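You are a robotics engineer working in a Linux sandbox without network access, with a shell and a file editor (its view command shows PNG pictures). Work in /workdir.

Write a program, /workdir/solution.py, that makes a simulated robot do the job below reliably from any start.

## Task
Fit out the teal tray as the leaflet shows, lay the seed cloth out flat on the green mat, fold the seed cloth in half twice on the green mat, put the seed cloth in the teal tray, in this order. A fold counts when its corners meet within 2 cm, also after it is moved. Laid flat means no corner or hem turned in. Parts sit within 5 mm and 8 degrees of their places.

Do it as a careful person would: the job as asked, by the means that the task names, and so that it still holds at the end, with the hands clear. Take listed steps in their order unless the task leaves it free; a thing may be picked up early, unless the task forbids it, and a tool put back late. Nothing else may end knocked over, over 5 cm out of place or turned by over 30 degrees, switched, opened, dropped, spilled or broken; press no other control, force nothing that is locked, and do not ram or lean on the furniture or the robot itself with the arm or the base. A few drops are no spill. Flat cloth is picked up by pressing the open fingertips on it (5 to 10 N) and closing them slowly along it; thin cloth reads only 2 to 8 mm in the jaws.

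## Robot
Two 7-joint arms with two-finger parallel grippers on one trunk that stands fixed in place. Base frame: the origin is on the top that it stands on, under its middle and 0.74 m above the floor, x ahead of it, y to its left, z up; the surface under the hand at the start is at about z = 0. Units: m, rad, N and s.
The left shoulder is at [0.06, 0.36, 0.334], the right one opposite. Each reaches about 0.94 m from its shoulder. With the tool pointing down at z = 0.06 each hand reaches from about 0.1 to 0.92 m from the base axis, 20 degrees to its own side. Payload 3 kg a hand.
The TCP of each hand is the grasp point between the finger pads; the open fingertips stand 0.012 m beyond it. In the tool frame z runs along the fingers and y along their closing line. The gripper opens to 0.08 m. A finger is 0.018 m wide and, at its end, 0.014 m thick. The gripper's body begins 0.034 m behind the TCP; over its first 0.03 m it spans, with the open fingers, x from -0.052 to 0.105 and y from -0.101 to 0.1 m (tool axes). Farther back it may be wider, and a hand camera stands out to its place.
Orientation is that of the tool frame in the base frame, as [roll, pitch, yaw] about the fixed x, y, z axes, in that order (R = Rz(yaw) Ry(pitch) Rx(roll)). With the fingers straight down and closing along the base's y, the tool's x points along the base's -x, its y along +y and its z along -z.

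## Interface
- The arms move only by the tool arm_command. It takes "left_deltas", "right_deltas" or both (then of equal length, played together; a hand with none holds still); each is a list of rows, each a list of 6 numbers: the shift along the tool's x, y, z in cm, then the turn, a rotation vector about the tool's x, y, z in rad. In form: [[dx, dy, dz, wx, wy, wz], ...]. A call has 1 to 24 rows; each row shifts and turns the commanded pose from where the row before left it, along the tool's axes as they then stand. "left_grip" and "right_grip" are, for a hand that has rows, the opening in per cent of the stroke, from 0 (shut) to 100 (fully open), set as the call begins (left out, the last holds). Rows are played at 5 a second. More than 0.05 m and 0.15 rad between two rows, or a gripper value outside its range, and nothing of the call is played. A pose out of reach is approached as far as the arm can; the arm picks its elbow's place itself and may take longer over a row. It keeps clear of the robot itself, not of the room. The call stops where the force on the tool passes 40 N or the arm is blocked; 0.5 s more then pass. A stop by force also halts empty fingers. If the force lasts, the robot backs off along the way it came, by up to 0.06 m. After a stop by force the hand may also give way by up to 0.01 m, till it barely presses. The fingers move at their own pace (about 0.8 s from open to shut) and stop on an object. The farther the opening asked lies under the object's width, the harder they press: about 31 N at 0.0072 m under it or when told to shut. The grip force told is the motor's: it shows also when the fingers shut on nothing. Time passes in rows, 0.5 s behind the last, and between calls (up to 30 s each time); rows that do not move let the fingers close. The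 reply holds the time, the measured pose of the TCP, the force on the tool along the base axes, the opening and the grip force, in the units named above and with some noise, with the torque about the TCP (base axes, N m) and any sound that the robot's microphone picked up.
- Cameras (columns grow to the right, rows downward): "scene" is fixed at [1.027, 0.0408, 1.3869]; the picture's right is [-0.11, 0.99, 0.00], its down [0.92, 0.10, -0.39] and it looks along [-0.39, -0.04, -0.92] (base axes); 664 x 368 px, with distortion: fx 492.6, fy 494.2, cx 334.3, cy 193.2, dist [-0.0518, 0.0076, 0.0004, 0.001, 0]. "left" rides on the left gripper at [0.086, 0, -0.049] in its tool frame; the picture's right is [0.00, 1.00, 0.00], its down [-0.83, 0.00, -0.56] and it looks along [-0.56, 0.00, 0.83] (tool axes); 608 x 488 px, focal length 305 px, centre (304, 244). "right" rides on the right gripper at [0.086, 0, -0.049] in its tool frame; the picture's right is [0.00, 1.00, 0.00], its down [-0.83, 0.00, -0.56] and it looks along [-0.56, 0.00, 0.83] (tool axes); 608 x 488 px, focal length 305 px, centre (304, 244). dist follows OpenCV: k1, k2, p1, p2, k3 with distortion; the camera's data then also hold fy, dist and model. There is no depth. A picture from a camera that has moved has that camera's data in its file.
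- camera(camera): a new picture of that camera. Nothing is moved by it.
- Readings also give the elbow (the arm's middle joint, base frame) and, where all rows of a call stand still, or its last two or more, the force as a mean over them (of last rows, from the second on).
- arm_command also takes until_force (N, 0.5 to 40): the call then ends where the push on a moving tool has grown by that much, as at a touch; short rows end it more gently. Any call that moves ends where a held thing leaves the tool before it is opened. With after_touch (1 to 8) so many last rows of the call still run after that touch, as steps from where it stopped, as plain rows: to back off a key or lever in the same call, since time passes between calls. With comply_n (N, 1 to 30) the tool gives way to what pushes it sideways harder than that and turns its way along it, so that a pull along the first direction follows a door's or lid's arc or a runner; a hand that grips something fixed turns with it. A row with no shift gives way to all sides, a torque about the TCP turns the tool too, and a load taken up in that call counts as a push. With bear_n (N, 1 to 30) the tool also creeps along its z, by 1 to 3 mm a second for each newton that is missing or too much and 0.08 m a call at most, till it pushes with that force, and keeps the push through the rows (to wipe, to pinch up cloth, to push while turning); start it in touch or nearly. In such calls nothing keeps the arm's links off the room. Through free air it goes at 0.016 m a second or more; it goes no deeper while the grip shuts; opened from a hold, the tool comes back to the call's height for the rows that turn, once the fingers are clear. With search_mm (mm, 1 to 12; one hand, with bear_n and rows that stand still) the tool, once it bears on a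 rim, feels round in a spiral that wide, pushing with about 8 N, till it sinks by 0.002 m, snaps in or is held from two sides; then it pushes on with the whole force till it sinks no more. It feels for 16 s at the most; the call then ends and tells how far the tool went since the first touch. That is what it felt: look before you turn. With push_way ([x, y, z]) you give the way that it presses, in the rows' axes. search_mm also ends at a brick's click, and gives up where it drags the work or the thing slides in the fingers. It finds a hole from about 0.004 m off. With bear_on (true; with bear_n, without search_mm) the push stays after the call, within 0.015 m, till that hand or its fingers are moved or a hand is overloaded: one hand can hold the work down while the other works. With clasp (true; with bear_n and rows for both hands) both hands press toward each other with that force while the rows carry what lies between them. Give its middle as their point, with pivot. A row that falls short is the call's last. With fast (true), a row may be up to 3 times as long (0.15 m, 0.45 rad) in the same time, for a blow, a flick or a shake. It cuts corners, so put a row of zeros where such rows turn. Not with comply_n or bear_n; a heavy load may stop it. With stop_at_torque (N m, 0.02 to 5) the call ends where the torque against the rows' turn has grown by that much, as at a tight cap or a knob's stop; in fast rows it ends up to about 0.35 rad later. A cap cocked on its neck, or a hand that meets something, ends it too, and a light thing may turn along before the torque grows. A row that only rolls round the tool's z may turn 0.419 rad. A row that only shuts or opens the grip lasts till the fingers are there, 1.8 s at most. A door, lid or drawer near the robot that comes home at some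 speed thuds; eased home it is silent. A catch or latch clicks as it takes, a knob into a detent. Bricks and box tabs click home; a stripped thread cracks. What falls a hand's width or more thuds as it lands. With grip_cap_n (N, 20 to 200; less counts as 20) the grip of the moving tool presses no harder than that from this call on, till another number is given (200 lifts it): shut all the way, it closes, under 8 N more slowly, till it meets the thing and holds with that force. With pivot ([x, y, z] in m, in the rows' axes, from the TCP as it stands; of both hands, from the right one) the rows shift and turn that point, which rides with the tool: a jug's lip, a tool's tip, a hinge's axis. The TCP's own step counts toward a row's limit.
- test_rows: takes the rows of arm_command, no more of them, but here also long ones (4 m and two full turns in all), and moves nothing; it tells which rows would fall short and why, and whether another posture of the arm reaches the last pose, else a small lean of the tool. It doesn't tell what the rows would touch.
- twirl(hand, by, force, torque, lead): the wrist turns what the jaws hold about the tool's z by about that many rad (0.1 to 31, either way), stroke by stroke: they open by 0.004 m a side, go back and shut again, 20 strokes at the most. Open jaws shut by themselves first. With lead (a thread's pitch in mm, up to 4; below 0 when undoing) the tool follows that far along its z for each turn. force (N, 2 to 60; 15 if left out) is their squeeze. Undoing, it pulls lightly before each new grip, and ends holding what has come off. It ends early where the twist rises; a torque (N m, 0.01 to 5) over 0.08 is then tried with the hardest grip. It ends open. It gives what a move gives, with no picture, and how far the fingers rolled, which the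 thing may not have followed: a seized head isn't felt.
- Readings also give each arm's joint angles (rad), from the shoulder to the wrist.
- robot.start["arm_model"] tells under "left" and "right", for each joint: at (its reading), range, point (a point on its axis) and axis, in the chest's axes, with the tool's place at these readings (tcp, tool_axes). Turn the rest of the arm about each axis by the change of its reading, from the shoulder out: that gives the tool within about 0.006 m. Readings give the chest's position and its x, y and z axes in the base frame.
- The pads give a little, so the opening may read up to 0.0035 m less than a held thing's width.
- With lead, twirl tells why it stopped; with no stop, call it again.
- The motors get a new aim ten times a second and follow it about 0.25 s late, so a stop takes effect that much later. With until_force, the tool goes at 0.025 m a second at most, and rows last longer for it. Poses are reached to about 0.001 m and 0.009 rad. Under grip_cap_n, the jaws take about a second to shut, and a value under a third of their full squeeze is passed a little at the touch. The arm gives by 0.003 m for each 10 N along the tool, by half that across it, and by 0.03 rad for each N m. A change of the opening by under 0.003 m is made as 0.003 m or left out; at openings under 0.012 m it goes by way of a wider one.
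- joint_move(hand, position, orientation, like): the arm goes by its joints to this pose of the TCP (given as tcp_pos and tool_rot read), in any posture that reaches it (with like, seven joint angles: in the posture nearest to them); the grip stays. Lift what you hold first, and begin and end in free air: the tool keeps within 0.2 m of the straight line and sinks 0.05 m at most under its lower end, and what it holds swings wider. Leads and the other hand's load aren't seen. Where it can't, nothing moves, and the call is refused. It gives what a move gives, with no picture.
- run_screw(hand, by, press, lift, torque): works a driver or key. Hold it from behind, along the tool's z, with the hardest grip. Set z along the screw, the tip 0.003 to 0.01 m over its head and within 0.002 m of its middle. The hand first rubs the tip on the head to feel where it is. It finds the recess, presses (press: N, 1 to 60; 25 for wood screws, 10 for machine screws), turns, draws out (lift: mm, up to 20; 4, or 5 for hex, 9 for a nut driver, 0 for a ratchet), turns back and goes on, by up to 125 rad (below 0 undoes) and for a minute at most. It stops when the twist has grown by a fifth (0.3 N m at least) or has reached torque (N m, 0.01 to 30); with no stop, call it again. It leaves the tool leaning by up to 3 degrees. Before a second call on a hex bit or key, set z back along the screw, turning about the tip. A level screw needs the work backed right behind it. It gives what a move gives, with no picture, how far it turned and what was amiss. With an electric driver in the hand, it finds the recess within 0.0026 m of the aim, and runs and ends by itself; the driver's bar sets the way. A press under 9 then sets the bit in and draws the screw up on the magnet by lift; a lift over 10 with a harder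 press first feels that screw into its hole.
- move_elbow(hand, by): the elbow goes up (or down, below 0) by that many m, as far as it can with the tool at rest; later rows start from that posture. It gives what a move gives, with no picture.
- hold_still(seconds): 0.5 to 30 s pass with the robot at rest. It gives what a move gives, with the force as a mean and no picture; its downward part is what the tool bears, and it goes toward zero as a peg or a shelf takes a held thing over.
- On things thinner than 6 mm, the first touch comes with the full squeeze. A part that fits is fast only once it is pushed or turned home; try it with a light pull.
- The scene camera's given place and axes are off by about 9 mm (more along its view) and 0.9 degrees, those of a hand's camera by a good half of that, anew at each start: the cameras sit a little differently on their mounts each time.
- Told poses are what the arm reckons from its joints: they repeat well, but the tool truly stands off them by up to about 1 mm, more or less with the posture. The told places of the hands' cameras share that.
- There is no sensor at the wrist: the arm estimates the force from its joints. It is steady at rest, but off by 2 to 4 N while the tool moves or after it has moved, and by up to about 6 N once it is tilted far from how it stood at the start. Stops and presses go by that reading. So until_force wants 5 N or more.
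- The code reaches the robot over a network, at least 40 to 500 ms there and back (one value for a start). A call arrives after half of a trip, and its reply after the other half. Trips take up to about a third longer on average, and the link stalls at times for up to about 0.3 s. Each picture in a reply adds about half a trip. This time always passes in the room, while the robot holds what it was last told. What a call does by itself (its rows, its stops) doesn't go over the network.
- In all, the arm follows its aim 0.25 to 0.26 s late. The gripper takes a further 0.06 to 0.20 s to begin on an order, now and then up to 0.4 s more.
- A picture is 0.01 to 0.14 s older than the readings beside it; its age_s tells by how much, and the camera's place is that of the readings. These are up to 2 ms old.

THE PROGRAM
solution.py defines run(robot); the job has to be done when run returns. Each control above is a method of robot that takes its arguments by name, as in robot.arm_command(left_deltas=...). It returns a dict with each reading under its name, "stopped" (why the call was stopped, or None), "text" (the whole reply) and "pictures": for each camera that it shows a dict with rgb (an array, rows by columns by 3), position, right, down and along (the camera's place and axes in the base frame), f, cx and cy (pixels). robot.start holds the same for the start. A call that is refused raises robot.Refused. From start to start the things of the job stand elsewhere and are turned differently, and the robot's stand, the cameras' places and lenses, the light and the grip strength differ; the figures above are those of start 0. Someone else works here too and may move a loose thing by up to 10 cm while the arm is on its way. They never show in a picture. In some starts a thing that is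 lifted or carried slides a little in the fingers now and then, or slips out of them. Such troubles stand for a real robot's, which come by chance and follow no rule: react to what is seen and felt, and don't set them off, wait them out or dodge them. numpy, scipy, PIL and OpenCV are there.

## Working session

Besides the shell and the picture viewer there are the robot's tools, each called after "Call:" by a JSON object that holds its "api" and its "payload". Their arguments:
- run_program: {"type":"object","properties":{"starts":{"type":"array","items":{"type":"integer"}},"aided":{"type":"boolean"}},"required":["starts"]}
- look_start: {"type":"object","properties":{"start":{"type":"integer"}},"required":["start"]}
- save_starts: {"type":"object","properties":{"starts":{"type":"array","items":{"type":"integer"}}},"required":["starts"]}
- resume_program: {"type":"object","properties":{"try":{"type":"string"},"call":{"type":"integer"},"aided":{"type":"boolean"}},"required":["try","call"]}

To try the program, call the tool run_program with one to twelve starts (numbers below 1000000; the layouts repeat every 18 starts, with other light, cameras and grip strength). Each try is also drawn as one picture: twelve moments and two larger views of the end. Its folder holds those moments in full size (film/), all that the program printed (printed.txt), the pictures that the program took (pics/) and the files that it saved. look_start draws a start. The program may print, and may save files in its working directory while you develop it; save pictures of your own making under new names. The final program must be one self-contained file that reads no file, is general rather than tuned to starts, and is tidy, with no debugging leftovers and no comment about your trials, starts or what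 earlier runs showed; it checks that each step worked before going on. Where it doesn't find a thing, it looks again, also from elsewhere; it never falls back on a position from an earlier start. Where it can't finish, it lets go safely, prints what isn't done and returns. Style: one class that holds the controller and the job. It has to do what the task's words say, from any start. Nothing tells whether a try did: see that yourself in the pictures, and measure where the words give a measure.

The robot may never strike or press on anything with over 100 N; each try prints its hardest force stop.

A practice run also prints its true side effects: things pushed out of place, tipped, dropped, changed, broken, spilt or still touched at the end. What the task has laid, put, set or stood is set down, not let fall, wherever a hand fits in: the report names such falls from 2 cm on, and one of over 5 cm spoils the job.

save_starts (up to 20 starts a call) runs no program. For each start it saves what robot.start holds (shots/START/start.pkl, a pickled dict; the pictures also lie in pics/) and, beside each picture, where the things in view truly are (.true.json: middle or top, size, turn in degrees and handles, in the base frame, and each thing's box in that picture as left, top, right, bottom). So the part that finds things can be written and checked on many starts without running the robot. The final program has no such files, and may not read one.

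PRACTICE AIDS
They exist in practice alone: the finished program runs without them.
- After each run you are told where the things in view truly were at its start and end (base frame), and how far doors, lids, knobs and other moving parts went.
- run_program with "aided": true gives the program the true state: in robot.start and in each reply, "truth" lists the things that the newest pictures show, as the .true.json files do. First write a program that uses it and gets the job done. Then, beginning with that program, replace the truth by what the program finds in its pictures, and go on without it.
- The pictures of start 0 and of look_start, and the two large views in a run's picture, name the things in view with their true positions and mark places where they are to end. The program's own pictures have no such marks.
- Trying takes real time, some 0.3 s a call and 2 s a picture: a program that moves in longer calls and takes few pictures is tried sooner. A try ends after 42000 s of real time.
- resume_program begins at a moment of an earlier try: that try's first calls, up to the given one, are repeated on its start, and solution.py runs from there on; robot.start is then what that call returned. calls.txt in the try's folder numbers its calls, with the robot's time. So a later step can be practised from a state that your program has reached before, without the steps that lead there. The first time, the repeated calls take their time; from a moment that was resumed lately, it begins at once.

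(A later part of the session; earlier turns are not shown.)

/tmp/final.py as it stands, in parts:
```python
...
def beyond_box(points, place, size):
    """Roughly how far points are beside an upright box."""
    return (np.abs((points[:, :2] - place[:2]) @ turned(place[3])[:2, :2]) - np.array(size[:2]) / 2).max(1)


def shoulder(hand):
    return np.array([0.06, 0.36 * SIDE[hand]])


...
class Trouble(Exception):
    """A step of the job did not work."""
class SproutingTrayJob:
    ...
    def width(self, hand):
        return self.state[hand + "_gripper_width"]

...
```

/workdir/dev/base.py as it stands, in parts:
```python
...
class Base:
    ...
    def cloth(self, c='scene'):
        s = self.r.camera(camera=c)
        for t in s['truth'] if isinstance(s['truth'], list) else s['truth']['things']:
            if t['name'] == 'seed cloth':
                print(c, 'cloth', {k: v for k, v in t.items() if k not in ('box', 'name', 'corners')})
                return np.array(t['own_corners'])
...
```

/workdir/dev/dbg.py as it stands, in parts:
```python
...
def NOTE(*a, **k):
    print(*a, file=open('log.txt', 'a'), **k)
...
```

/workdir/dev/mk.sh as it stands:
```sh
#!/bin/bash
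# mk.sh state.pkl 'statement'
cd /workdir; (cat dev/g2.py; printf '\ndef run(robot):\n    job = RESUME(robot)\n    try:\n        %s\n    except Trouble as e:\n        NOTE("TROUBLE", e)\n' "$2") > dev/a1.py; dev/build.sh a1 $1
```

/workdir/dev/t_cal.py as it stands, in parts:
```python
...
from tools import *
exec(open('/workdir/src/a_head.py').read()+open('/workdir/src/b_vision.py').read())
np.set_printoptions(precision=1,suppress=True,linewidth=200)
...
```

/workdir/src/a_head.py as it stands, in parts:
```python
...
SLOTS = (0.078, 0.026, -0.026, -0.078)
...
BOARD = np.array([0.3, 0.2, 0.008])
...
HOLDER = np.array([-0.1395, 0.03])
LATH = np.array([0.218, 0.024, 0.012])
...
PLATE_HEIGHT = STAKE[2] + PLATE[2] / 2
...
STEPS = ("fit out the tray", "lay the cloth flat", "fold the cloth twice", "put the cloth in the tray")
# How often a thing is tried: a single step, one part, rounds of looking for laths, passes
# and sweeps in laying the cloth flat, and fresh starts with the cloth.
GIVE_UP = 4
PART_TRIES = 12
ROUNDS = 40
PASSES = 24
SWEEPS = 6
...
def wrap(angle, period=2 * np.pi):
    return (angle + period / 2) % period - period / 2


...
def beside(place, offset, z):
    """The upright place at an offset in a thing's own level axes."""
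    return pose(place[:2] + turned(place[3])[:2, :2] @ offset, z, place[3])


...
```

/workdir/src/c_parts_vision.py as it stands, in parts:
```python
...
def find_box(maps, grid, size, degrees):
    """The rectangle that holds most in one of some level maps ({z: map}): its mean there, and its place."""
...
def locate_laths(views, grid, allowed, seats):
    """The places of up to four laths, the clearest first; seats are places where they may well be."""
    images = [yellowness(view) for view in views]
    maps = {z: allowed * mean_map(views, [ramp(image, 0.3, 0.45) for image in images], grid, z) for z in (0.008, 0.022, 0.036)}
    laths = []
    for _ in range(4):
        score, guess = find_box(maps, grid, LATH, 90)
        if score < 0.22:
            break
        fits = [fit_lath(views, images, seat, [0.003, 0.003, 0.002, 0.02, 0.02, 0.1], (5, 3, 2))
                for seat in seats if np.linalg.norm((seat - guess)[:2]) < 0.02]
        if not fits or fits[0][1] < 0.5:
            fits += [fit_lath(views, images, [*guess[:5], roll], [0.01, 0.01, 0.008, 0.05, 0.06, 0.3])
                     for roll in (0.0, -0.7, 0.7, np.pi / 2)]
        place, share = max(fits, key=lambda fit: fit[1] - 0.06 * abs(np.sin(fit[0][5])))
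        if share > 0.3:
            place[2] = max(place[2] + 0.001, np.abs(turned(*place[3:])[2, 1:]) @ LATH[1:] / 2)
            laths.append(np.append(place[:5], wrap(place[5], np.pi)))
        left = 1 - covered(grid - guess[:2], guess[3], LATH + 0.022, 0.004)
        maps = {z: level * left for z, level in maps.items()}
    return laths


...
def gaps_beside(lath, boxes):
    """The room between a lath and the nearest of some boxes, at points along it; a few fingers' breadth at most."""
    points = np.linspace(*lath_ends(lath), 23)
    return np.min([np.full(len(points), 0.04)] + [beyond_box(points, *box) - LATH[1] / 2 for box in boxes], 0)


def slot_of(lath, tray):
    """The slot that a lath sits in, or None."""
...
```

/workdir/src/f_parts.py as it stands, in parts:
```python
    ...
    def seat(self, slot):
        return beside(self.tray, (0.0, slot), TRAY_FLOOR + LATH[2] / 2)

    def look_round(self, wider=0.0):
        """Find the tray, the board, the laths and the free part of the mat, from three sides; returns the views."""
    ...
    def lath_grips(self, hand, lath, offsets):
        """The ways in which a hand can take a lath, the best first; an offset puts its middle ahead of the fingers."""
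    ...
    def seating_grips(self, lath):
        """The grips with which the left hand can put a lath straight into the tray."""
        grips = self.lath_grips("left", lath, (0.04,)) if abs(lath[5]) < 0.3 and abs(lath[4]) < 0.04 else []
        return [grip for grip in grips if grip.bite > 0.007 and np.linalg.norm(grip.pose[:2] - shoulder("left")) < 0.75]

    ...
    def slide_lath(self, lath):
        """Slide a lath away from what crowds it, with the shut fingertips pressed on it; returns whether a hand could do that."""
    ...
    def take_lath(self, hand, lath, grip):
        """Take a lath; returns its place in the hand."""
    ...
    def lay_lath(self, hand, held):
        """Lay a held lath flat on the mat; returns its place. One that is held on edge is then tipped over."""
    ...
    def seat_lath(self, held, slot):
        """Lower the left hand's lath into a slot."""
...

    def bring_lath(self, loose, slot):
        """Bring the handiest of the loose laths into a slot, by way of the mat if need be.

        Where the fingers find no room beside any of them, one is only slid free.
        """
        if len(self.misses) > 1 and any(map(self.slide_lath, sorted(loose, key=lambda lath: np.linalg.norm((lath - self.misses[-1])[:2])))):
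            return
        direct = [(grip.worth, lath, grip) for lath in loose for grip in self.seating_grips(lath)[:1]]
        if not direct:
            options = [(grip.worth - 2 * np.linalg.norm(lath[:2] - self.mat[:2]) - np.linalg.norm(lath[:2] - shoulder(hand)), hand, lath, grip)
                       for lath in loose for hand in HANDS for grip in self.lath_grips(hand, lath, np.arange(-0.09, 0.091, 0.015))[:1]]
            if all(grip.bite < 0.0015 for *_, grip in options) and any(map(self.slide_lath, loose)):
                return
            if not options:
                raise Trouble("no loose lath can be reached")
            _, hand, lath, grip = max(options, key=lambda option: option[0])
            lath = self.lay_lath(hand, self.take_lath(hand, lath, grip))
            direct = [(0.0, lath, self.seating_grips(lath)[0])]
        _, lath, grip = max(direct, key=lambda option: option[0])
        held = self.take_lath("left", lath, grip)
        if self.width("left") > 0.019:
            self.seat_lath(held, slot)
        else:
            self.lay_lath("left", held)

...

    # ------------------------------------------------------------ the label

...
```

```bash
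cd /workdir && grep -v "\] -\?0.078\|\] -\?0.026\|tray \[\|unwind" runs/143_start112/log.txt | cut -c1-170
```

```text
 266.9 round board [ 0.53  -0.259  0.004  0.01 ] rt196
     lath [529. 399.  31.] [  4. -11.  28.] None ([0.528, 0.399, 0.03], 94.0, 10)
     lath [ 560. -285.   21.] [-0.  0. -4.] None ([0.56, -0.287, 0.022], 90.0, 0)
     lath [523. 451.  15.] [  3.  -0. -85.] None ([0.523, 0.45, 0.016], 19.0, 90)
     lath [600. 388.  31.] [  6. -11. -22.] None ([0.599, 0.388, 0.03], 97.0, 11)
   hover right [-0.2  0.2  0.9] [0.58 0.56 0.48]
   bite 9.0 open 46 s 0
 290.3 lowered   r [ 560 -284   29] F[-1  1  2] w46.0 g0 |  rt211
 291.6 shut      r [ 560 -285   29] F[-1  1  3] w23.0 g41 |  rt213
 294.5 lifted    r [ 559 -285   97] F[0 1 1] w23.0 g41 |  rt216
   stage [0.66  0.1   0.006 1.571 0.    0.   ] [0.66  0.1   0.015 1.571 0.    0.   ]
 302.9 lowered   r [661 100  14] F[-2  1  6] w23.0 g41 |  rt224
   hover left [ 0.7 -1.1 -1.8] [0.79 0.79 0.48]
   bite 9.0 open 46 s 40
 322.8 lowered   l [661 140  14] F[-2  0  1] w46.0 g0 |  rt238
 324.6 shut      l [660 140  14] F[-2  0  1] w23.0 g41 |  rt239
 327.1 lifted    l [660 139  82] F[-1  0 -1] w23.0 g41 |  rt242
   in hand [40.3  0.6 -9.1 -0.  29.5  0. ] 0.79 -9.0
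   stayed [-1.5 -0.2  1.9] 1.0
 342.1 lowered   l [483 448  43] F[-2  0  1] w23.0 g41 | stopped in row 2 (left hand): the force on the tool changed by as much as was asked; the commanded pose now li rt
   short 24.8
   in hand [40.2  0.8 -9.1 -0.  26.5  0. ] 0.79 -9.0
   stayed [-0.6 -0.2 -0.5] 1.0
 356.3 lowered   l [482 448  43] F[ 0 -1  0] w23.0 g41 | stopped in row 2 (left hand): the force on the tool changed by as much as was asked; the commanded pose now li rt
   short 25.3
   in hand [40.5  0.6 -9.4 -0.  17.6  0. ] 0.79 -9.0
   stayed [-1.4  0.1  2.1] 1.0
 370.6 lowered   l [482 448  43] F[-1  0  3] w23.0 g41 | stopped in row 2 (left hand): the force on the tool changed by as much as was asked; the commanded pose now li rt
   short 24.6
   stage [ 0.66   0.1    0.006 -1.571  0.     0.   ] [ 0.66   0.14   0.015 -1.571  0.     0.   ]
 380.5 lowered   l [661 140  15] F[-1  0  1] w23.0 g41 | stopped in row 5 (left hand): the force on the tool changed by as much as was asked; the commanded pose now li rt
 399.7 round board [ 0.529 -0.258  0.004  0.   ] rt329
     lath [528. 399.  31.] [  4. -11.  20.] None ([0.528, 0.399, 0.03], 94.0, 10)
     lath [523. 452.  15.] [  3.  -0. -84.] None ([0.523, 0.451, 0.016], -8.0, 90)
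     lath [661. 100.   7.] [-90.   0.   0.] None ([0.661, 0.1, 0.006], -180.0, 0)
   hover left [ 0.5 -0.4 -0.5] [0.77 0.77 0.48]
   bite 9.0 open 46 s 40
 420.7 lowered   l [661 139  16] F[ 0 -1  2] w46.0 g0 |  rt341
 422.3 shut      l [661 139  16] F[ 1 -1  2] w23.0 g41 |  rt343
 424.9 lifted    l [661 139  84] F[-1 -1 -1] w23.0 g41 |  rt345
   in hand [39.5  1.  -9.1 -0.   2.4  0. ] 0.79 -9.0
   stayed [-0.4 -0.1 -0.9] 1.0
 439.9 lowered   l [484 449  44] F[-1  0  0] w23.0 g41 | stopped in row 2 (left hand): the force on the tool changed by as much as was asked; the commanded pose now li rt
   short 24.8
   in hand [39.5  0.9 -9.2 -0.   7.2  0. ] 0.79 -9.0
   stayed [-1.2 -0.2 -0.7] 1.0
 454.2 lowered   l [484 448  44] F[-1 -2  1] w23.0 g41 | stopped in row 2 (left hand): the force on the tool changed by as much as was asked; the commanded pose now li rt
   short 25.1
   in hand [ 39.4   0.8 -10.9  -0.   39.6   0. ] 0.79 -9.0
   stayed [-1.5  0.   1.3] 1.0
 468.4 lowered   l [484 448  44] F[0 0 2] w23.0 g42 | stopped in row 2 (left hand): the force on the tool changed by as much as was asked; the commanded pose now li rt395
   short 25.0
   stage [ 0.48  -0.065  0.006  0.     0.     0.   ] [ 0.44  -0.065  0.015  0.     0.     0.   ]
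 478.4 lowered   l [442 -65  16] F[-2 -1  5] w23.0 g41 |  rt405
 497.0 round board [ 0.529 -0.258  0.004  0.   ] rt424
     lath [528. 398.  31.] [  3. -11.  16.] None ([0.528, 0.399, 0.03], 94.0, 10)
     lath [481. -64.   8.] [ 0. -0.  2.] None ([0.481, -0.064, 0.006], -90.0, 0)
     lath [524. 452.  15.] [  3.  -0. -85.] None ([0.524, 0.451, 0.016], 38.0, 90)
     lath [480. -64.  13.] [ 0. -0. 52.] None ([0.481, -0.064, 0.006], -90.0, 0)
   hover left [ 0.7  0.2 -2.6] [0.76 0.83 0.46]
   bite 9.0 open 46 s 40
 521.0 lowered   l [441 -64  16] F[ 0 -1  0] w46.0 g0 |  rt438
 522.4 shut      l [441 -64  16] F[ 0 -1  1] w23.0 g41 |  rt439
 524.9 lifted    l [441 -64  84] F[ 0 -1  0] w23.0 g41 |  rt442
   in hand [ 39.9   1.  -12.2  -0.   56.2   0. ] 0.79 -9.0
   stayed [-1.3 -0.1  2.4] 1.0
 540.3 lowered   l [483 448  45] F[0 0 1] w23.0 g42 | stopped in row 2 (left hand): the force on the tool changed by as much as was asked; the commanded pose now li rt459
   short 24.7
   in hand [ 39.9   0.5 -11.7  -0.   47.4   0. ] 0.79 -9.0
   stayed [-1.7 -0.1  1.7] 1.0
 554.8 lowered   l [483 448  45] F[0 0 0] w23.0 g41 | stopped in row 2 (left hand): the force on the tool changed by as much as was asked; the commanded pose now li rt475
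   short 25.0
   in hand [ 39.8   0.6 -11.1  -0.   34.9   0. ] 0.79 -9.0
   stayed [-1.5  0.1  1.2] 1.0
 569.0 lowered   l [484 448  45] F[-1 -1  1] w23.0 g41 | stopped in row 2 (left hand): the force on the tool changed by as much as was asked; the commanded pose now li rt
   short 25.1
   stage [ 0.66   0.1    0.006 -1.571  0.     0.   ] [ 0.66   0.14   0.015 -1.571  0.     0.   ]
 578.9 lowered   l [660 140  17] F[0 0 1] w23.0 g41 | stopped in row 5 (left hand): the force on the tool changed by as much as was asked; the commanded pose now li rt501
 594.2 round board [ 0.529 -0.259  0.004  0.001] rt518
     lath [528. 398.  30.] [  4. -11. -14.] None ([0.528, 0.399, 0.03], 94.0, 10)
     lath [524. 451.  15.] [  3.  -0. -90.] None ([0.524, 0.451, 0.016], 35.0, 90)
     lath [660. 102.   7.] [-90.   0.   0.] None ([0.66, 0.101, 0.006], 180.0, 0)
   hover left [ 0.7 -2.1 -2.2] [0.85 0.85 0.48]
   bite 9.0 open 46 s 40
 614.9 lowered   l [661 141  16] F[ 0 -2  1] w46.0 g0 |  rt530
 616.3 shut      l [660 141  16] F[ 0 -2  1] w23.0 g41 |  rt531
 618.9 lifted    l [660 140  84] F[ 0 -2  0] w23.0 g41 |  rt534
   in hand [ 39.8   1.   -9.1  -0.  -10.7   0. ] 0.79 -9.1
   stayed [-1.   0.   1.5] 1.0
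 638.7 lowered   l [483 448  44] F[0 0 2] w23.0 g41 | stopped in row 2 (left hand): the force on the tool changed by as much as was asked; the commanded pose now li rt554
   short 24.5
   in hand [39.4  0.3 -8.8 -0.  -5.6  0. ] 0.79 -9.1
   stayed [-0.7  0.1  1.1] 1.0
 652.8 lowered   l [484 448  44] F[ 1 -1  2] w23.0 g41 | stopped in row 2 (left hand): the force on the tool changed by as much as was asked; the commanded pose now li rt
   short 25.0
   in hand [ 39.6   0.7 -12.6  -0.   60.1   0. ] 0.79 -9.1
   stayed [-0.4  0.2  0.1] 1.0
 667.2 lowered   l [483 448  45] F[-1 -3  1] w23.0 g41 | stopped in row 2 (left hand): the force on the tool changed by as much as was asked; the commanded pose now li rt
   short 24.5
   stage [ 0.465 -0.065  0.006  0.     0.     0.   ] [ 0.425 -0.065  0.015  0.     0.     0.   ]
 677.6 lowered   l [427 -65  18] F[0 0 0] w23.0 g41 | stopped in row 5 (left hand): the force on the tool changed by as much as was asked; the commanded pose now li rt597
 693.2 round board [ 0.529 -0.258  0.004  0.001] rt615
     lath [528. 399.  30.] [  4. -11. -16.] None ([0.528, 0.399, 0.03], 94.0, 10)
     lath [466. -64.   7.] [ 0. -0.  3.] None ([0.466, -0.064, 0.006], -90.0, 0)
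     lath [525. 445.  28.] [  4.   0. -42.] None ([0.525, 0.451, 0.016], 1.0, 90)
     lath [465. -64.  13.] [ 0. -0. 52.] None ([0.466, -0.064, 0.006], -90.0, 0)
   hover left [ 0.5  0.5 -0.8] [0.76 0.76 0.48]
   bite 9.0 open 46 s 40
 718.2 lowered   l [426 -64  16] F[-1 -1  0] w46.0 g0 |  rt629
 719.5 shut      l [426 -64  16] F[-1 -1  0] w23.0 g41 |  rt630
 722.0 SHORT left [ 0.426 -0.064  0.084  0.002  0.002  0.   ] off 2 [ 0.85  0.44  0.01  2.18 -0.01  0.52  0.87] [0.1991, 0.202, 0.5839] stopped in row 3 (left hand): the 
TROUBLE what was held slipped from the fingers
 737.0 round board [ 0.529 -0.259  0.004  0.   ] rt648
     lath [528. 399.  29.] [  4. -10.  -7.] None ([0.528, 0.399, 0.03], 94.0, 10)
     lath [460. -61.   7.] [-2.  0.  0.] None ([0.46, -0.062, 0.006], -92.0, 0)
     lath [525. 445.  20.] [ 3. -0.  1.] None ([0.525, 0.451, 0.016], 1.0, 90)
     lath [600. 388.  31.] [  6. -10.  -6.] None ([0.599, 0.387, 0.03], 97.0, 11)
   hover left [ 0.3 -0.  -2.2] [0.79 0.79 0.48]
   bite 9.0 open 46 s 40
 760.2 lowered   l [420 -60  16] F[0 0 0] w45.6 g0 |  rt662
 762.1 shut      l [420 -60  16] F[0 0 0] w23.0 g41 |  rt664
 764.6 lifted    l [421 -60  83] F[-2 -1 -1] w23.0 g41 |  rt666
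   in hand [39.9  0.5 -9.1 -0.   1.3  0. ] 0.79 -9.0
   stayed [-1.3 -0.1  0.6] 1.0
 781.5 lowered   l [484 448  43] F[0 0 1] w23.0 g41 | stopped in row 2 (left hand): the force on the tool changed by as much as was asked; the commanded pose now li rt684
   short 24.3
   in hand [40.   0.3 -9.2 -0.   4.1  0. ] 0.79 -9.0
   stayed [-1.3  0.1  1.1] 1.0
 795.9 lowered   l [483 449  43] F[ 0 -1  0] w23.0 g41 | stopped in row 2 (left hand): the force on the tool changed by as much as was asked; the commanded pose now li rt
   short 24.4
   in hand [39.9  0.5 -9.  -0.   5.6  0. ] 0.79 -9.0
   stayed [-0.5  0.   0.4] 1.0
 810.4 lowered   l [483 448  43] F[ 0 -1  0] w23.0 g41 | stopped in row 2 (left hand): the force on the tool changed by as much as was asked; the commanded pose now li rt
   short 24.5
   stage [ 0.66   0.1    0.006 -1.571  0.     0.   ] [ 0.66   0.14   0.015 -1.571  0.     0.   ]
 819.9 lowered   l [660 140  15] F[-2 -1  4] w23.0 g41 |  rt725
 838.8 round board [ 0.529 -0.258  0.004  0.001] rt745
     lath [528. 398.  31.] [  3. -11.  15.] None ([0.528, 0.399, 0.03], 94.0, 10)
     lath [525. 452.  15.] [  3.  -0. -84.] None ([0.525, 0.451, 0.016], 34.0, 90)
     lath [661. 101.   7.] [-90.   0.   0.] None ([0.66, 0.101, 0.006], -180.0, 0)
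     lath [600. 388.  31.] [  6. -11. -21.] None ([0.599, 0.387, 0.03], 97.0, 11)
   hover left [ 0.5 -0.6 -0.7] [0.79 0.79 0.48]
   bite 9.0 open 46 s 40
 859.5 lowered   l [661 141  16] F[ 0  0 -1] w46.0 g0 |  rt756
 860.8 shut      l [661 141  16] F[ 0  0 -1] w23.0 g41 |  rt757
 863.3 lifted    l [660 141  84] F[0 0 0] w23.0 g41 |  rt759
   in hand [ 39.7   0.6 -14.   -0.  101.5  -0. ] 0.85 -9.0
   stayed [-1.   0.   1.7] 1.0
 878.6 lowered   l [482 448  45] F[-2 -2  2] w23.0 g42 | stopped in row 3 (left hand): the force on the tool changed by as much as was asked; the commanded pose now li rt
   short 25.4
   in hand [ 39.8   0.6 -10.2  -0.   46.4  -0. ] 0.81 -9.0
   stayed [-1.1  0.   0.2] 1.0
 893.2 lowered   l [483 448  45] F[-2 -1 -1] w23.0 g41 | stopped in row 2 (left hand): the force on the tool changed by as much as was asked; the commanded pose now li rt
   short 26.9
   in hand [ 40.4   0.6 -11.8  -0.   39.8   0. ] 0.79 -9.0
   stayed [-1.3  0.1  2.1] 1.0
 907.4 lowered   l [482 448  45] F[-1  1  2] w23.0 g42 | stopped in row 3 (left hand): the force on the tool changed by as much as was asked; the commanded pose now li rt
   short 25.1
   stage [ 0.51  -0.065  0.006  0.     0.     0.   ] [ 0.47  -0.065  0.015  0.     0.     0.   ]
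 917.5 lowered   l [470 -65  18] F[-1 -1  1] w23.0 g41 | stopped in row 5 (left hand): the force on the tool changed by as much as was asked; the commanded pose now li rt
 936.2 round board [ 0.529 -0.258  0.004  0.001] rt836
     lath [528. 398.  29.] [  4. -11. -13.] None ([0.528, 0.399, 0.03], 94.0, 10)
     lath [509. -65.   7.] [-0.  0.  0.] None ([0.509, -0.065, 0.006], -90.0, 0)
     lath [526. 451.  14.] [ 3.  0. 90.] None ([0.526, 0.451, 0.016], 62.0, 90)
     lath [509. -98.  38.] [-0.  0. 48.] None
 955.2 SHORT right [ 0.509 -0.098  0.147 -0.005 -0.007  0.   ] off 9 [ 0.56  0.2  -0.02  2.34  0.03  0.6   0.51] [0.184, -0.2839, 0.627]  || right joints allow a turn abo
   hover right [ 0.   5.5 -3.8] [0.03 0.03 0.  ]
TROUBLE the lath is no longer where it was seen
 969.0 round board [ 0.529 -0.258  0.004  0.   ] rt863
     lath [528. 399.  29.] [  4. -11.  -6.] None ([0.528, 0.399, 0.03], 94.0, 10)
     lath [526. 451.  16.] [  3.   0. -88.] None ([0.526, 0.451, 0.016], 62.0, 90)
     lath [509. -65.   7.] [-0.  0.  0.] None ([0.509, -0.065, 0.006], -90.0, 0)
     lath [600. 388.  31.] [  6. -10.  -6.] None ([0.599, 0.387, 0.03], 97.0, 11)
   hover left [ 0.4  0.1 -2.2] [0.76 0.76 0.48]
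   bite 9.0 open 46 s 40
 992.0 lowered   l [469 -65  16] F[ 0 -2  0] w46.0 g0 |  rt876
 993.3 shut      l [469 -65  16] F[ 0 -2  0] w23.0 g41 |  rt877
 995.9 lifted    l [469 -65  83] F[-1  0 -1] w23.0 g41 |  rt880
   in hand [40.6  0.6 -9.  -0.   1.8  0. ] 0.79 -9.0
   stayed [-0.7 -0.2 -0.2] 1.0
1010.8 lowered   l [483 448  44] F[ 0 -1  2] w23.0 g41 | stopped in row 2 (left hand): the force on the tool changed by as much as was asked; the commanded pose now li rt
   short 25.0
   in hand [40.6  0.9 -9.1 -0.   1.1  0. ] 0.79 -9.0
   stayed [-1.4 -0.3  1.4] 1.0
1025.6 lowered   l [483 448  44] F[-2  0  1] w23.0 g41 | stopped in row 2 (left hand): the force on the tool changed by as much as was asked; the commanded pose now li rt
   short 24.7
   in hand [40.9  0.8 -9.4 -0.   3.7  0. ] 0.79 -9.0
   stayed [-0.3  0.1 -1.8] 1.0
1039.9 lowered   l [482 448  44] F[ 0 -1  2] w23.0 g41 | stopped in row 2 (left hand): the force on the tool changed by as much as was asked; the commanded pose now li rt
   short 25.1
   stage [ 0.66   0.1    0.006 -1.571  0.     0.   ] [ 0.66   0.14   0.015 -1.571  0.     0.   ]
1049.8 lowered   l [660 140  16] F[0 0 2] w23.0 g41 | stopped in row 5 (left hand): the force on the tool changed by as much as was asked; the commanded pose now li rt941
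1066.6 round board [ 0.529 -0.258  0.004  0.001] rt960
     lath [528. 398.  31.] [  4. -11.  18.] None ([0.527, 0.399, 0.03], 94.0, 10)
     lath [526. 452.  15.] [  3.  -0. -85.] None ([0.526, 0.451, 0.016], 36.0, 90)
     lath [660. 101.   7.] [-90.   0.   0.] None ([0.66, 0.1, 0.006], 180.0, 0)
   hover left [ 0.7 -1.1 -2.2] [0.77 0.77 0.48]
   bite 9.0 open 46 s 40
1088.8 lowered   l [660 139  16] F[-1  0  0] w46.0 g0 |  rt972
1090.2 shut      l [660 139  16] F[-1  0  1] w23.0 g41 |  rt973
1092.8 lifted    l [660 140  83] F[0 0 0] w23.0 g41 |  rt976
   in hand [39.1  0.5 -9.8  0.   2.8 -0. ] 0.79 -9.2
   stayed [-0.3  0.1  0.9] 1.0
1108.2 lowered   l [485 449  44] F[ 0 -2  2] w23.0 g41 | stopped in row 2 (left hand): the force on the tool changed by as much as was asked; the commanded pose now li rt
   short 24.5
   in hand [38.9  0.1 -9.6  0.   2.1  0. ] 0.79 -9.2
   stayed [-0.9 -0.2  2.3] 1.0
1122.5 lowered   l [484 448  44] F[ 1 -2  0] w23.0 g41 | stopped in row 2 (left hand): the force on the tool changed by as much as was asked; the commanded pose now li rt
   short 24.5
   in hand [ 38.8   0.2 -11.9  -0.   50.    0. ] 0.79 -9.2
   stayed [-1.1 -0.3  1.7] 1.0
1137.0 lowered   l [485 449  45] F[-1  0  1] w23.0 g41 | stopped in row 2 (left hand): the force on the tool changed by as much as was asked; the commanded pose now li rt
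   short 24.7
   stage [ 0.495 -0.065  0.006  0.     0.     0.   ] [ 0.455 -0.065  0.015  0.     0.     0.   ]
< truncated lines 215-623 >
... 1.0
2893.1 lowered   l [485 448  44] F[-1 -2  0] w23.0 g41 | stopped in row 2 (left hand): the force on the tool changed by as much as was asked; the commanded pose now li rt
   short 24.9
   in hand [ 39.3   1.  -10.9  -0.   52.3   0. ] 0.79 -9.0
   stayed [-1.1 -0.1  1.9] 1.0
2907.2 lowered   l [485 448  45] F[ 0 -2  0] w23.0 g41 | stopped in row 2 (left hand): the force on the tool changed by as much as was asked; the commanded pose now li rt
   short 25.9
   stage [ 0.48  -0.065  0.006  0.     0.     0.   ] [ 0.44  -0.065  0.015  0.     0.     0.   ]
2913.8 SHORT left [ 0.44  -0.065  0.115  0.     0.     0.   ] off 0 [ 0.96  0.4  -0.11  2.15  0.09  0.6   0.78] [0.1821, 0.2027, 0.5932] stopped in row 22 (left hand): th
TROUBLE what was held slipped from the fingers
2926.9 round board [ 0.529 -0.259  0.004 -0.   ] rt2811
     lath [528. 399.  29.] [  3. -11.  -6.] None ([0.527, 0.399, 0.03], 94.0, 10)
     lath [479. -64.   7.] [-4.  0.  0.] None ([0.479, -0.065, 0.006], -94.0, 180)
     lath [528. 453.  16.] [  3.   0. -87.] None ([0.527, 0.453, 0.016], -12.0, 90)
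     lath [600. 388.  31.] [  6. -10.  -6.] None ([0.599, 0.387, 0.03], 96.0, 11)
   hover left [ 0.2 -0.3 -0.8] [0.77 0.77 0.46]
   bite 9.0 open 46 s 40
2953.2 lowered   l [440 -62  16] F[-1 -1  0] w46.0 g0 |  rt2827
2955.1 shut      l [440 -62  16] F[ 0 -1  0] w23.0 g41 |  rt2829
2957.5 lifted    l [440 -62  84] F[-1 -1 -2] w23.0 g41 |  rt2831
   in hand [39.5  0.3 -9.8  0.   2.1  0. ] 0.79 -9.1
   stayed [-1.2 -0.2  1.6] 1.0
2973.1 lowered   l [485 448  44] F[-1 -2  0] w23.0 g40 | stopped in row 2 (left hand): the force on the tool changed by as much as was asked; the commanded pose now li rt
   short 24.6
   in hand [39.9  0.5 -9.6 -0.   0.2  0. ] 0.79 -9.1
   stayed [-1.3 -0.3  1.1] 1.0
2987.3 lowered   l [484 448  44] F[-1 -1  0] w23.0 g40 | stopped in row 2 (left hand): the force on the tool changed by as much as was asked; the commanded pose now li rt
   short 24.9
   in hand [39.4  0.7 -9.5 -0.  -2.2  0. ] 0.79 -9.1
   stayed [-1.1  0.1  1.2] 1.0
3001.7 lowered   l [484 449  44] F[-1 -1  1] w23.0 g42 | stopped in row 2 (left hand): the force on the tool changed by as much as was asked; the commanded pose now li rt
   short 24.6
   stage [ 0.66   0.1    0.006 -1.571  0.     0.   ] [ 0.66   0.14   0.015 -1.571  0.     0.   ]
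3012.5 lowered   l [659 139  17] F[-2 -1  0] w23.0 g41 | stopped in row 5 (left hand): the force on the tool changed by as much as was asked; the commanded pose now li rt
3028.4 round board [ 0.529 -0.258  0.004  0.   ] rt2917
     lath [529. 398.  29.] [ 3. -9. 29.] None
     lath [659. 101.   7.] [-90.   0.   0.] None
     lath [527. 453.  14.] [  3.   0. -90.] None
     lath [599. 389.  34.] [  6. -10.  31.] None
   hover left [ 0.8 -1.6 -1.4] [0.83 0.83 0.48]
   bite 9.0 open 46 s 40
3051.5 lowered   l [660 139  15] F[-1 -2  1] w46.0 g0 |  rt2931
3052.9 shut      l [660 139  15] F[-1 -1  1] w23.0 g41 |  rt2933
3055.3 lifted    l [660 139  84] F[-1 -2 -1] w23.0 g41 |  rt2935
   in hand [ 38.7   0.9 -10.   -0.   32.2   0. ] 0.79 -9.0
   stayed [-0.8  0.2  1.3] 1.0
3075.0 lowered   l [485 449  44] F[ 0 -2  1] w23.0 g41 | stopped in row 2 (left hand): the force on the tool changed by as much as was asked; the commanded pose now li rt
   short 25.1
   in hand [ 38.9   0.8 -10.3  -0.   32.1   0. ] 0.79 -9.0
   stayed [-1.4 -0.4  1.2] 1.0
3089.4 lowered   l [485 449  44] F[-1 -3  0] w23.0 g40 | stopped in row 2 (left hand): the force on the tool changed by as much as was asked; the commanded pose now li rt
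   short 25.1
   in hand [38.5  1.1 -9.8 -0.  22.6  0. ] 0.79 -9.0
   stayed [-0.6 -0.3  0.1] 1.0
3103.7 lowered   l [485 449  45] F[-1 -2 -1] w23.0 g41 | stopped in row 2 (left hand): the force on the tool changed by as much as was asked; the commanded pose now li rt
   short 25.7
   stage [ 0.465 -0.065  0.006  0.     0.     0.   ] [ 0.425 -0.065  0.015  0.     0.     0.   ]
3117.1 lowered   l [426 -65  17] F[-2  0  2] w23.0 g41 | stopped in row 5 (left hand): the force on the tool changed by as much as was asked; the commanded pose now li rt
3133.8 round board [ 0.529 -0.259  0.004  0.001] rt3023
     lath [527. 399.  30.] [  3. -11. -13.] None
     lath [465. -64.   7.] [ 0. -0.  2.] None
     lath [527. 453.  15.] [ 3.  0. 90.] None
     lath [464. -64.  13.] [ 0.  0. 52.] None
   hover left [0.5 0.4 0.1] [0.76 0.83 0.48]
   bite 9.0 open 46 s 40
3158.3 lowered   l [426 -64  16] F[0 0 0] w46.0 g0 |  rt3038
3159.4 shut      l [426 -64  16] F[0 0 0] w23.0 g41 |  rt3039
3161.9 lifted    l [426 -64  84] F[0 0 0] w23.0 g41 |  rt3042
3163.7 SHORT left [ 0.54   0.374  0.201  0.061 -0.25   0.   ] off 390 [ 0.74  0.25 -0.    2.18  0.04  0.74  0.71] [0.177, 0.255, 0.6199] stopped in row 6 (left hand): the
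TROUBLE what was held slipped from the fingers
3174.7 round board [ 0.53  -0.259  0.    -0.001] rt3061
     lath [529. 399.  27.] [  3.  -8. -12.] None ([0.527, 0.399, 0.03], 94.0, 10)
     lath [512. -53.  13.] [-9. -0. 54.] None ([0.511, -0.057, 0.012], -99.0, 90)
     lath [528. 453.  16.] [  3.   0. -87.] None ([0.527, 0.453, 0.016], 35.0, 90)
     lath [511. -56.  14.] [-9. -0. 86.] None ([0.511, -0.057, 0.012], -99.0, 90)
   hover right [-2.8  0.  -2.9] [1.   0.5  0.61]
   bite 12.0 open 46 s 0
3208.9 lowered   r [508 -56  22] F[0 1 3] w46.0 g0 |  rt3082
3210.3 shut      r [508 -56  23] F[0 1 3] w11.3 g40 |  rt3083
3212.7 lifted    r [508 -57  91] F[-2  2  1] w11.3 g41 |  rt3086
   stage [0.66  0.1   0.006 1.571 0.    0.   ] [0.66  0.1   0.015 1.571 0.    0.   ]
3221.3 lowered   r [679 101  23] F[-2  2  4] w11.3 g41 | stopped in row 5 (right hand): the force on the tool changed by as much as was asked; the commanded pose now l rt
   hover left [-1.2  2.3  0.6] [0.79 0.79 0.45]
   bite 9.0 open 46 s 40
3245.5 lowered   l [660 143  15] F[-1 -2 -1] w45.6 g0 |  rt3111
3247.2 shut      l [660 143  15] F[-1 -2 -1] w23.0 g41 |  rt3112
3249.7 lifted    l [660 144  82] F[-1 -1 -1] w23.0 g41 |  rt3115
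   in hand [40.4  1.2 -8.7 -0.  11.9  0. ] 0.71 -9.1
   stayed [-1.  -0.2  0.5] 1.0
3265.4 lowered   l [485 449  42] F[-1 -1  1] w23.0 g41 | stopped in row 2 (left hand): the force on the tool changed by as much as was asked; the commanded pose now li rt
   short 23.7
   in hand [40.6  0.4 -8.7 -0.  15.   0. ] 0.79 -9.1
   stayed [-1.  -0.2  0. ] 1.0
3282.0 lowered   l [483 449  42] F[-2 -1  1] w23.0 g40 | stopped in row 3 (left hand): the force on the tool changed by as much as was asked; the commanded pose now li rt
   short 23.7
   in hand [40.2  0.1 -8.4 -0.  14.8  0. ] 0.79 -9.1
   stayed [-0.9 -0.  -0.2] 1.0
3296.4 lowered   l [484 448  42] F[-1  0  0] w23.0 g41 | stopped in row 2 (left hand): the force on the tool changed by as much as was asked; the commanded pose now li rt
   short 24.2
   stage [ 0.66   0.1    0.006 -1.571  0.     0.   ] [ 0.66   0.14   0.015 -1.571  0.     0.   ]
3306.1 lowered   l [661 141  14] F[-2 -2  1] w23.0 g41 |  rt3178
3321.9 round board [ 0.529 -0.258  0.004  0.001] rt3201
     lath [528. 398.  31.] [  3. -11.  17.] None ([0.527, 0.399, 0.03], 94.0, 10)
     lath [527. 454.  14.] [  3.   0. -84.] None ([0.527, 0.453, 0.016], 27.0, 90)
     lath [661. 101.   7.] [-90.   0.   0.] None ([0.661, 0.1, 0.006], 0.0, 180)
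   hover left [ 0.3 -0.9 -2.7] [0.79 0.79 0.48]
   bite 9.0 open 46 s 40
3345.6 lowered   l [662 140  16] F[ 0 -1  1] w46.0 g0 |  rt3216
3346.9 shut      l [662 140  16] F[ 0 -1  1] w23.0 g42 |  rt3217
3349.4 lifted    l [662 140  85] F[-1 -1  0] w23.0 g41 |  rt3220
   in hand [40.1  0.8 -9.5 -0.   1.6  0. ] 0.79 -9.2
   stayed [-1.4 -0.1  0.4] 1.0
3365.4 lowered   l [484 449  44] F[-1 -2  0] w23.0 g41 | stopped in row 2 (left hand): the force on the tool changed by as much as was asked; the commanded pose now li rt
   short 24.6
   in hand [40.1  0.2 -9.5 -0.   2.3  0. ] 0.79 -9.2
   stayed [-1.8 -0.3  1.7] 1.0
3379.9 lowered   l [484 448  44] F[-2 -2  0] w23.0 g41 | stopped in row 2 (left hand): the force on the tool changed by as much as was asked; the commanded pose now li rt
   short 24.8
   in hand [40.2  0.3 -9.5 -0.   1.6  0. ] 0.79 -9.2
   stayed [-1.2 -0.4  0.6] 1.0
3395.2 lowered   l [485 448  44] F[-2 -1  1] w23.0 g41 | stopped in row 2 (left hand): the force on the tool changed by as much as was asked; the commanded pose now li rt
   short 24.7
   stage [ 0.48  -0.065  0.006  0.     0.     0.   ] [ 0.44  -0.065  0.015  0.     0.     0.   ]
3405.2 lowered   l [441 -64  16] F[ 0 -2  4] w23.0 g41 |  rt3285
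3422.1 round board [ 0.529 -0.259  0.004  0.001] rt3307
     lath [527. 398.  30.] [  3. -11. -16.] None ([0.527, 0.399, 0.03], 94.0, 10)
     lath [481. -64.   7.] [ 0. -0.  4.] None ([0.481, -0.065, 0.006], 90.0, 180)
     lath [527. 454.  15.] [  3.   0. -85.] None ([0.527, 0.453, 0.016], -69.0, 90)
     lath [481. -66.  13.] [ 1.  1. 79.] None ([0.481, -0.065, 0.006], 90.0, 180)
   hover left [ 0.2  0.2 -2.7] [0.83 0.83 0.46]
   bite 9.0 open 46 s 40
3448.8 lowered   l [442 -64  16] F[-1 -2  0] w46.0 g0 |  rt3325
3450.5 shut      l [442 -64  16] F[-1 -2  1] w23.0 g41 |  rt3326
3453.1 SHORT left [ 0.442 -0.064  0.084  0.002  0.001  0.   ] off 1 [ 0.78  0.47  0.06  2.14 -0.05  0.53  0.87] [0.211, 0.205, 0.579] stopped in row 3 (left hand): the he
TROUBLE what was held slipped from the fingers
3465.9 round board [ 0.529 -0.258  0.004 -0.   ] rt3346
     lath [529. 399.  27.] [  4.  -8. -12.] None ([0.527, 0.399, 0.03], 94.0, 10)
     lath [480. -50.  13.] [ 5. -0. 54.] None ([0.481, -0.054, 0.012], 95.0, 90)
     lath [528. 453.  15.] [ 3.  0. 87.] None ([0.527, 0.453, 0.016], -69.0, 90)
     lath [480. -50.  13.] [ 5. -0. 54.] None ([0.481, -0.054, 0.012], 95.0, 90)
   hover right [-1.9 -3.9 -2. ] [0.19 0.52 0.61]
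   bite 6.0 open 46 s 0
3497.1 lowered   r [478 -55  22] F[-3  0  2] w46.0 g0 |  rt3366
3498.5 shut      r [478 -55  22] F[-4  0  2] w11.3 g41 |  rt3367
3500.9 lifted    r [478 -55  90] F[-1  1  0] w11.3 g41 |  rt3370
   stage [0.66  0.1   0.006 1.571 0.    0.   ] [0.66  0.1   0.015 1.571 0.    0.   ]
3510.2 lowered   r [679 100  25] F[-2  1  2] w10.9 g41 | stopped in row 2 (right hand): the force on the tool changed by as much as was asked; the commanded pose now l rt
   hover left [ 2.5  0.1 -0. ] [0.86 0.86 0.48]
   bite 9.0 open 46 s 40
3533.6 lowered   l [661 139  15] F[-2 -2 -1] w46.0 g0 |  rt3397
3535.0 shut      l [661 139  15] F[-2 -2  0] w23.0 g41 |  rt3398
3537.5 lifted    l [660 140  83] F[ 0 -1 -2] w23.0 g41 |  rt3400
   in hand [38.1 -0.1 -9.5  0.  11.2 -0. ] 0.79 -9.3
   stayed [-1.4 -0.   1.3] 1.0
3553.0 lowered   l [485 449  43] F[-2 -1  0] w23.0 g41 | stopped in row 2 (left hand): the force on the tool changed by as much as was asked; the commanded pose now li rt
   short 23.9
   in hand [37.8  0.6 -9.3  0.  15.6 -0. ] 0.79 -9.3
   stayed [-1.5 -0.2  1.3] 1.0
3567.5 lowered   l [486 448  43] F[-2 -2  2] w23.0 g41 | stopped in row 2 (left hand): the force on the tool changed by as much as was asked; the commanded pose now li rt
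   short 24.4
   in hand [37.8  0.5 -9.2 -0.  14.6  0. ] 0.79 -9.3
   stayed [-1.1 -0.1  2. ] 1.0
3584.3 lowered   l [487 450  44] F[-1 -2  1] w23.0 g41 | stopped in row 2 (left hand): the force on the tool changed by as much as was asked; the commanded pose now li rt
   short 25.2
   stage [ 0.66   0.1    0.006 -1.571  0.     0.   ] [ 0.66   0.14   0.015 -1.571  0.     0.   ]
3594.6 lowered   l [662 140  16] F[ 0 -2  2] w23.0 g41 | stopped in row 5 (left hand): the force on the tool changed by as much as was asked; the commanded pose now li rt
3611.2 round board [ 0.529 -0.258  0.004  0.   ] rt3489
     lath [528. 398.  31.] [  3. -11.  17.] None ([0.527, 0.399, 0.03], 94.0, 10)
     lath [527. 453.  15.] [  3.   0. -90.] None ([0.527, 0.453, 0.016], 0.0, 90)
     lath [661. 103.   7.] [-90.   0.   0.] None ([0.661, 0.102, 0.006], 0.0, 0)
   hover left [ 0.6 -1.6 -1.4] [0.85 0.85 0.48]
   bite 9.0 open 46 s 40
3634.3 lowered   l [661 141  16] F[-2 -2  0] w46.0 g0 |  rt3503
3635.7 shut      l [661 141  16] F[-2 -2  0] w23.0 g41 |  rt3505
3638.2 lifted    l [661 141  83] F[-1 -2 -2] w23.0 g41 |  rt3507
   in hand [ 38.5   0.8 -10.2  -0.   25.6   0. ] 0.79 -9.0
   stayed [-1.  -0.   1.4] 1.0
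3655.8 lowered   l [487 448  47] F[-2 -1  2] w22.6 g41 | stopped in row 2 (left hand): the force on the tool changed by as much as was asked; the commanded pose now li rt
   short 27.9
   in hand [ 38.    0.4 -17.   -0.   97.    0. ] 0.79 -9.0
   stayed [-0.9  0.1  1.1] 1.0
3670.3 lowered   l [484 449  48] F[-2 -2  1] w22.6 g41 | stopped in row 2 (left hand): the force on the tool changed by as much as was asked; the commanded pose now li rt
   short 24.9
   in hand [ 37.6   0.3 -17.8  -0.  130.   -0. ] 0.89 -9.0
   stayed [-1.2 -0.   0.5] 1.0
3684.6 lowered   l [484 448  49] F[ 0 -1  1] w22.6 g41 | stopped in row 2 (left hand): the force on the tool changed by as much as was asked; the commanded pose now li rt
   short 25.9
   stage [ 0.465 -0.065  0.006  0.     0.     0.   ] [ 0.425 -0.065  0.015  0.     0.     0.   ]
3695.9 lowered   l [425 -65  20] F[-2 -2  0] w22.6 g41 | stopped in row 2 (left hand): the force on the tool changed by as much as was asked; the commanded pose now li rt
3713.3 round board [ 0.529 -0.258  0.004  0.001] rt3594
     lath [527. 399.  29.] [  3. -11. -14.] None ([0.527, 0.399, 0.03], 94.0, 10)
     lath [464. -65.   7.] [-0. -0.  3.] None ([0.463, -0.065, 0.006], 90.0, 0)
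     lath [528. 453.  14.] [ 3.  0. 90.] None ([0.527, 0.453, 0.016], 90.0, 90)
     lath [463. -65.  13.] [-0.  0. 52.] None ([0.463, -0.065, 0.006], 90.0, 0)
   hover left [0.3 0.2 0.5] [0.82 0.83 0.48]
   bite 9.0 open 46 s 40
3739.6 lowered   l [424 -65  16] F[-2 -3  0] w45.6 g0 |  rt3609
3741.5 shut      l [424 -65  15] F[-2 -3  0] w23.0 g41 |  rt3610
3744.0 lifted    l [423 -65  83] F[-1 -1  0] w23.0 g42 |  rt3613
   in hand [39.9  0.7 -9.9 -0.  25.4  0. ] 0.79 -9.0
   stayed [-1.5 -0.1  1. ] 1.0
3759.5 lowered   l [484 448  44] F[ 0 -2  0] w23.0 g40 | stopped in row 2 (left hand): the force on the tool changed by as much as was asked; the commanded pose now li rt
   short 25.0
   in hand [40.   0.6 -9.8 -0.  23.3  0. ] 0.79 -9.0
   stayed [-1.7  0.   1. ] 1.0
3774.2 lowered   l [484 448  44] F[ 0 -2  0] w23.0 g41 | stopped in row 2 (left hand): the force on the tool changed by as much as was asked; the commanded pose now li rt
   short 24.9
   in hand [39.7  0.4 -9.8 -0.  16.6  0. ] 0.79 -9.0
   stayed [-1.1 -0.3  0.8] 1.0
3788.6 lowered   l [484 448  44] F[-2 -1  2] w23.0 g41 | stopped in row 2 (left hand): the force on the tool changed by as much as was asked; the commanded pose now li rt
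   short 25.4
   stage [ 0.66   0.1    0.006 -1.571  0.     0.   ] [ 0.66   0.14   0.015 -1.571  0.     0.   ]
3798.4 lowered   l [660 141  17] F[ 0 -2  0] w23.0 g41 | stopped in row 5 (left hand): the force on the tool changed by as much as was asked; the commanded pose now li rt
TROUBLE the laths are not all in their slots
```

```bash
cd /workdir && python3 - <<'E'
def sub(path, old, new):
    s=open(path).read(); assert s.count(old)==1,(path,old,s.count(old)); open(path,'w').write(s.replace(old,new))
F='/workdir/src/f_parts.py'; C='/workdir/src/c_parts_vision.py'; A='/workdir/src/a_head.py'
sub(A,'''# How often a thing is tried: a single step, one part, rounds of looking for laths, passes
# and sweeps in laying the cloth flat, and fresh starts with the cloth.
GIVE_UP = 4
PART_TRIES = 12
ROUNDS = 40
''','''# How often a thing is tried: a single step, one part of the tray, passes and
# sweeps in laying the cloth flat, and fresh starts with the cloth.
GIVE_UP = 4
PART_TRIES = 14
''')
sub(C,'''    for _ in range(4):
        score, guess = find_box(maps, grid, LATH, 90)
        if score < 0.22:
            break
''','''    for _ in range(len(SLOTS) + 2):
        score, guess = find_box(maps, grid, LATH, 90)
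        if score < 0.22 or len(laths) == len(SLOTS):
            break
''')
sub(C,'''        if share > 0.3:
            place[2]''','''        known = any(np.linalg.norm((place - lath)[:2]) < 0.01 and abs(wrap(place[3] - lath[3], np.pi)) < 0.1 for lath in laths)
        if share > 0.3 and not known:
            place[2]''')
s=open(F).read()
i=s.index('    def bring_lath('); j=s.index('    # ------------------------------------------------------------ the label')
s=s[:i]+'''    def clear_slots(self, laths):
        """The slots from which some laths keep a finger's breadth away."""
        return [slot for slot in SLOTS if gaps_beside(self.seat(slot), [(lath, LATH) for lath in laths]).min() > 0.018]

    def bring_lath(self, loose):
        """Bring the handiest of some loose laths into a slot, by way of the mat if need be.

        Where the fingers find no room beside any of them, one is only slid free.
        """
        if len(self.misses) > 1 and self.slide_lath(min(loose, key=lambda lath: beyond_box(np.array(self.misses), lath, LATH)[-1])):
            return
        direct = [(grip.worth, lath, grip) for lath in loose for grip in self.seating_grips(lath)[:1]]
        if not direct:
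            options = [(grip.worth - 2 * np.linalg.norm(lath[:2] - self.mat[:2]) - np.linalg.norm(lath[:2] - shoulder(hand)), hand, lath, grip)
                       for lath in loose for hand in HANDS for grip in self.lath_grips(hand, lath, np.arange(-0.09, 0.091, 0.015))[:1]]
            if all(grip.bite < 0.0015 for *_, grip in options) and any(map(self.slide_lath, loose)):
                return
            if not options:
                raise Trouble("no loose lath can be reached")
            _, hand, lath, grip = max(options, key=lambda option: option[0])
            lath = self.lay_lath(hand, self.take_lath(hand, lath, grip))
            if not self.clear_slots(self.laths):
                return
            direct = [(0.0, lath, self.seating_grips(lath)[0])]
        _, lath, grip = max(direct, key=lambda option: option[0])
        held = self.take_lath("left", lath, grip)
        slots = self.clear_slots(self.laths)
        if slots and self.width("left") > 0.019:
            self.seat_lath(held, slots[0])
        else:
            self.lay_lath("left", held)

    def fit_laths(self):
        """Fill the tray's four slots; laths that lie in their way are taken first."""
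        failures, counts = 0, []
        while True:
            self.look_round(0.07 * (failures % 3))
            self.label = None if self.board is None else beside(self.board, HOLDER, BOARD[2] + PLATE_HEIGHT)
            slots = [] if self.tray is None else [slot_of(lath, self.tray) for lath in self.laths]
            counts.append(sum(slot in slots for slot in SLOTS))
            if counts[-1] == len(SLOTS):
                return
            if len(counts) - np.argmax(counts) > PART_TRIES:
                raise Trouble("the tray was not found" if self.tray is None else "the laths are not all in their slots")
            loose = [lath for lath, slot in zip(self.laths, slots) if slot is None]
            try:
                if not loose:
                    raise Trouble("no loose lath was found")
                self.bring_lath([lath for lath in loose if len(self.clear_slots([lath])) < len(SLOTS)] or loose)
                failures = 0
            except Trouble:
                NOTE('TROUBLE', __import__('sys').exc_info()[1])
                failures += 1

'''+s[j:]
open(F,'w').write(s)
E
cat > dev/brief.sh <<'E'
#!/bin/bash
for d in "$@"; do echo "== $d"; grep -E "round|lath \[.*None|TROUBLE|slid|short |FORCE|stage|bite" /workdir/runs/$d/log.txt | sed -E 's/ +/ /g; s/board.*//; s/stage.*/stage/; s/open.*//; s/\. / /g; s/\.\]/]/g; s/None//; s/what was held //; s/ from the fingers//' | cut -c1-90 | tr '\n' '|' | sed 's/| \?\([0-9.]* round\)/\n\1/g'; echo; done
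E
chmod +x dev/brief.sh; dev/mk.sh /tmp/s112a.pkl 'job.fit_laths()'
```

```text
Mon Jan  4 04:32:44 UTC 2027
```

Call:
{"api": "resume_program", "payload": {"try": "140_start112", "call": 139, "aided": true}}

```text
start 112: the program ran to its end; ended at 1122 s after 466 calls; force stops 0; side effects: none; picture: runs/144_start112/film.png
truly, at the start (base frame, m): teal tray middle [0.522, 0.372, 0.016], turned 94.0 degrees; bamboo lath middle [0.356, -0.233, 0.006], turned 4.0 degrees; bamboo lath middle [0.56, -0.287, 0.022], turned 90.0 degrees; bamboo lath middle [0.56, -0.233, 0.022], turned 90.0 degrees; bamboo lath middle [0.577, -0.146, 0.012], turned 175.0 degrees; white seed label middle [0.391, -0.23, 0.049], turned 90.0 degrees; seed cloth middle [0.447, 0.104, 0.026], its own corners [[0.55, 0.122, 0.013], [0.466, 0.117, 0.001], [0.357, 0.12, 0.001], [0.464, 0.063, 0.04]], 15% lying open; green mat top [0.51, 0.055, 0.0], turned 90.0 degrees; teal tray top [0.528, 0.372, 0.016], turned 94.0 degrees; parts board middle [0.53, -0.26, 0.014], turned 90.0 degrees; leaflet middle [0.176, 0.078, 0.133], turned 85.0 degrees
truly, at the end (base frame, m): teal tray middle [0.52, 0.38, 0.016], turned 93.0 degrees; bamboo lath middle [0.522, 0.459, 0.01], turned 93.0 degrees; bamboo lath middle [0.532, 0.304, 0.01], turned -87.0 degrees; bamboo lath middle [0.529, 0.355, 0.01], turned 94.0 degrees; bamboo lath middle [0.524, 0.407, 0.01], turned -87.0 degrees; white seed label middle [0.391, -0.23, 0.049], turned 90.0 degrees; seed cloth middle [0.447, 0.104, 0.026], its own corners [[0.55, 0.122, 0.013], [0.466, 0.117, 0.001], [0.357, 0.12, 0.001], [0.464, 0.063, 0.04]], 15% lying open; green mat top [0.51, 0.055, 0.0], turned 90.0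 degrees; teal tray top [0.527, 0.381, 0.016], turned 93.0 degrees; parts board middle [0.53, -0.26, 0.014], turned 90.0 degrees
```

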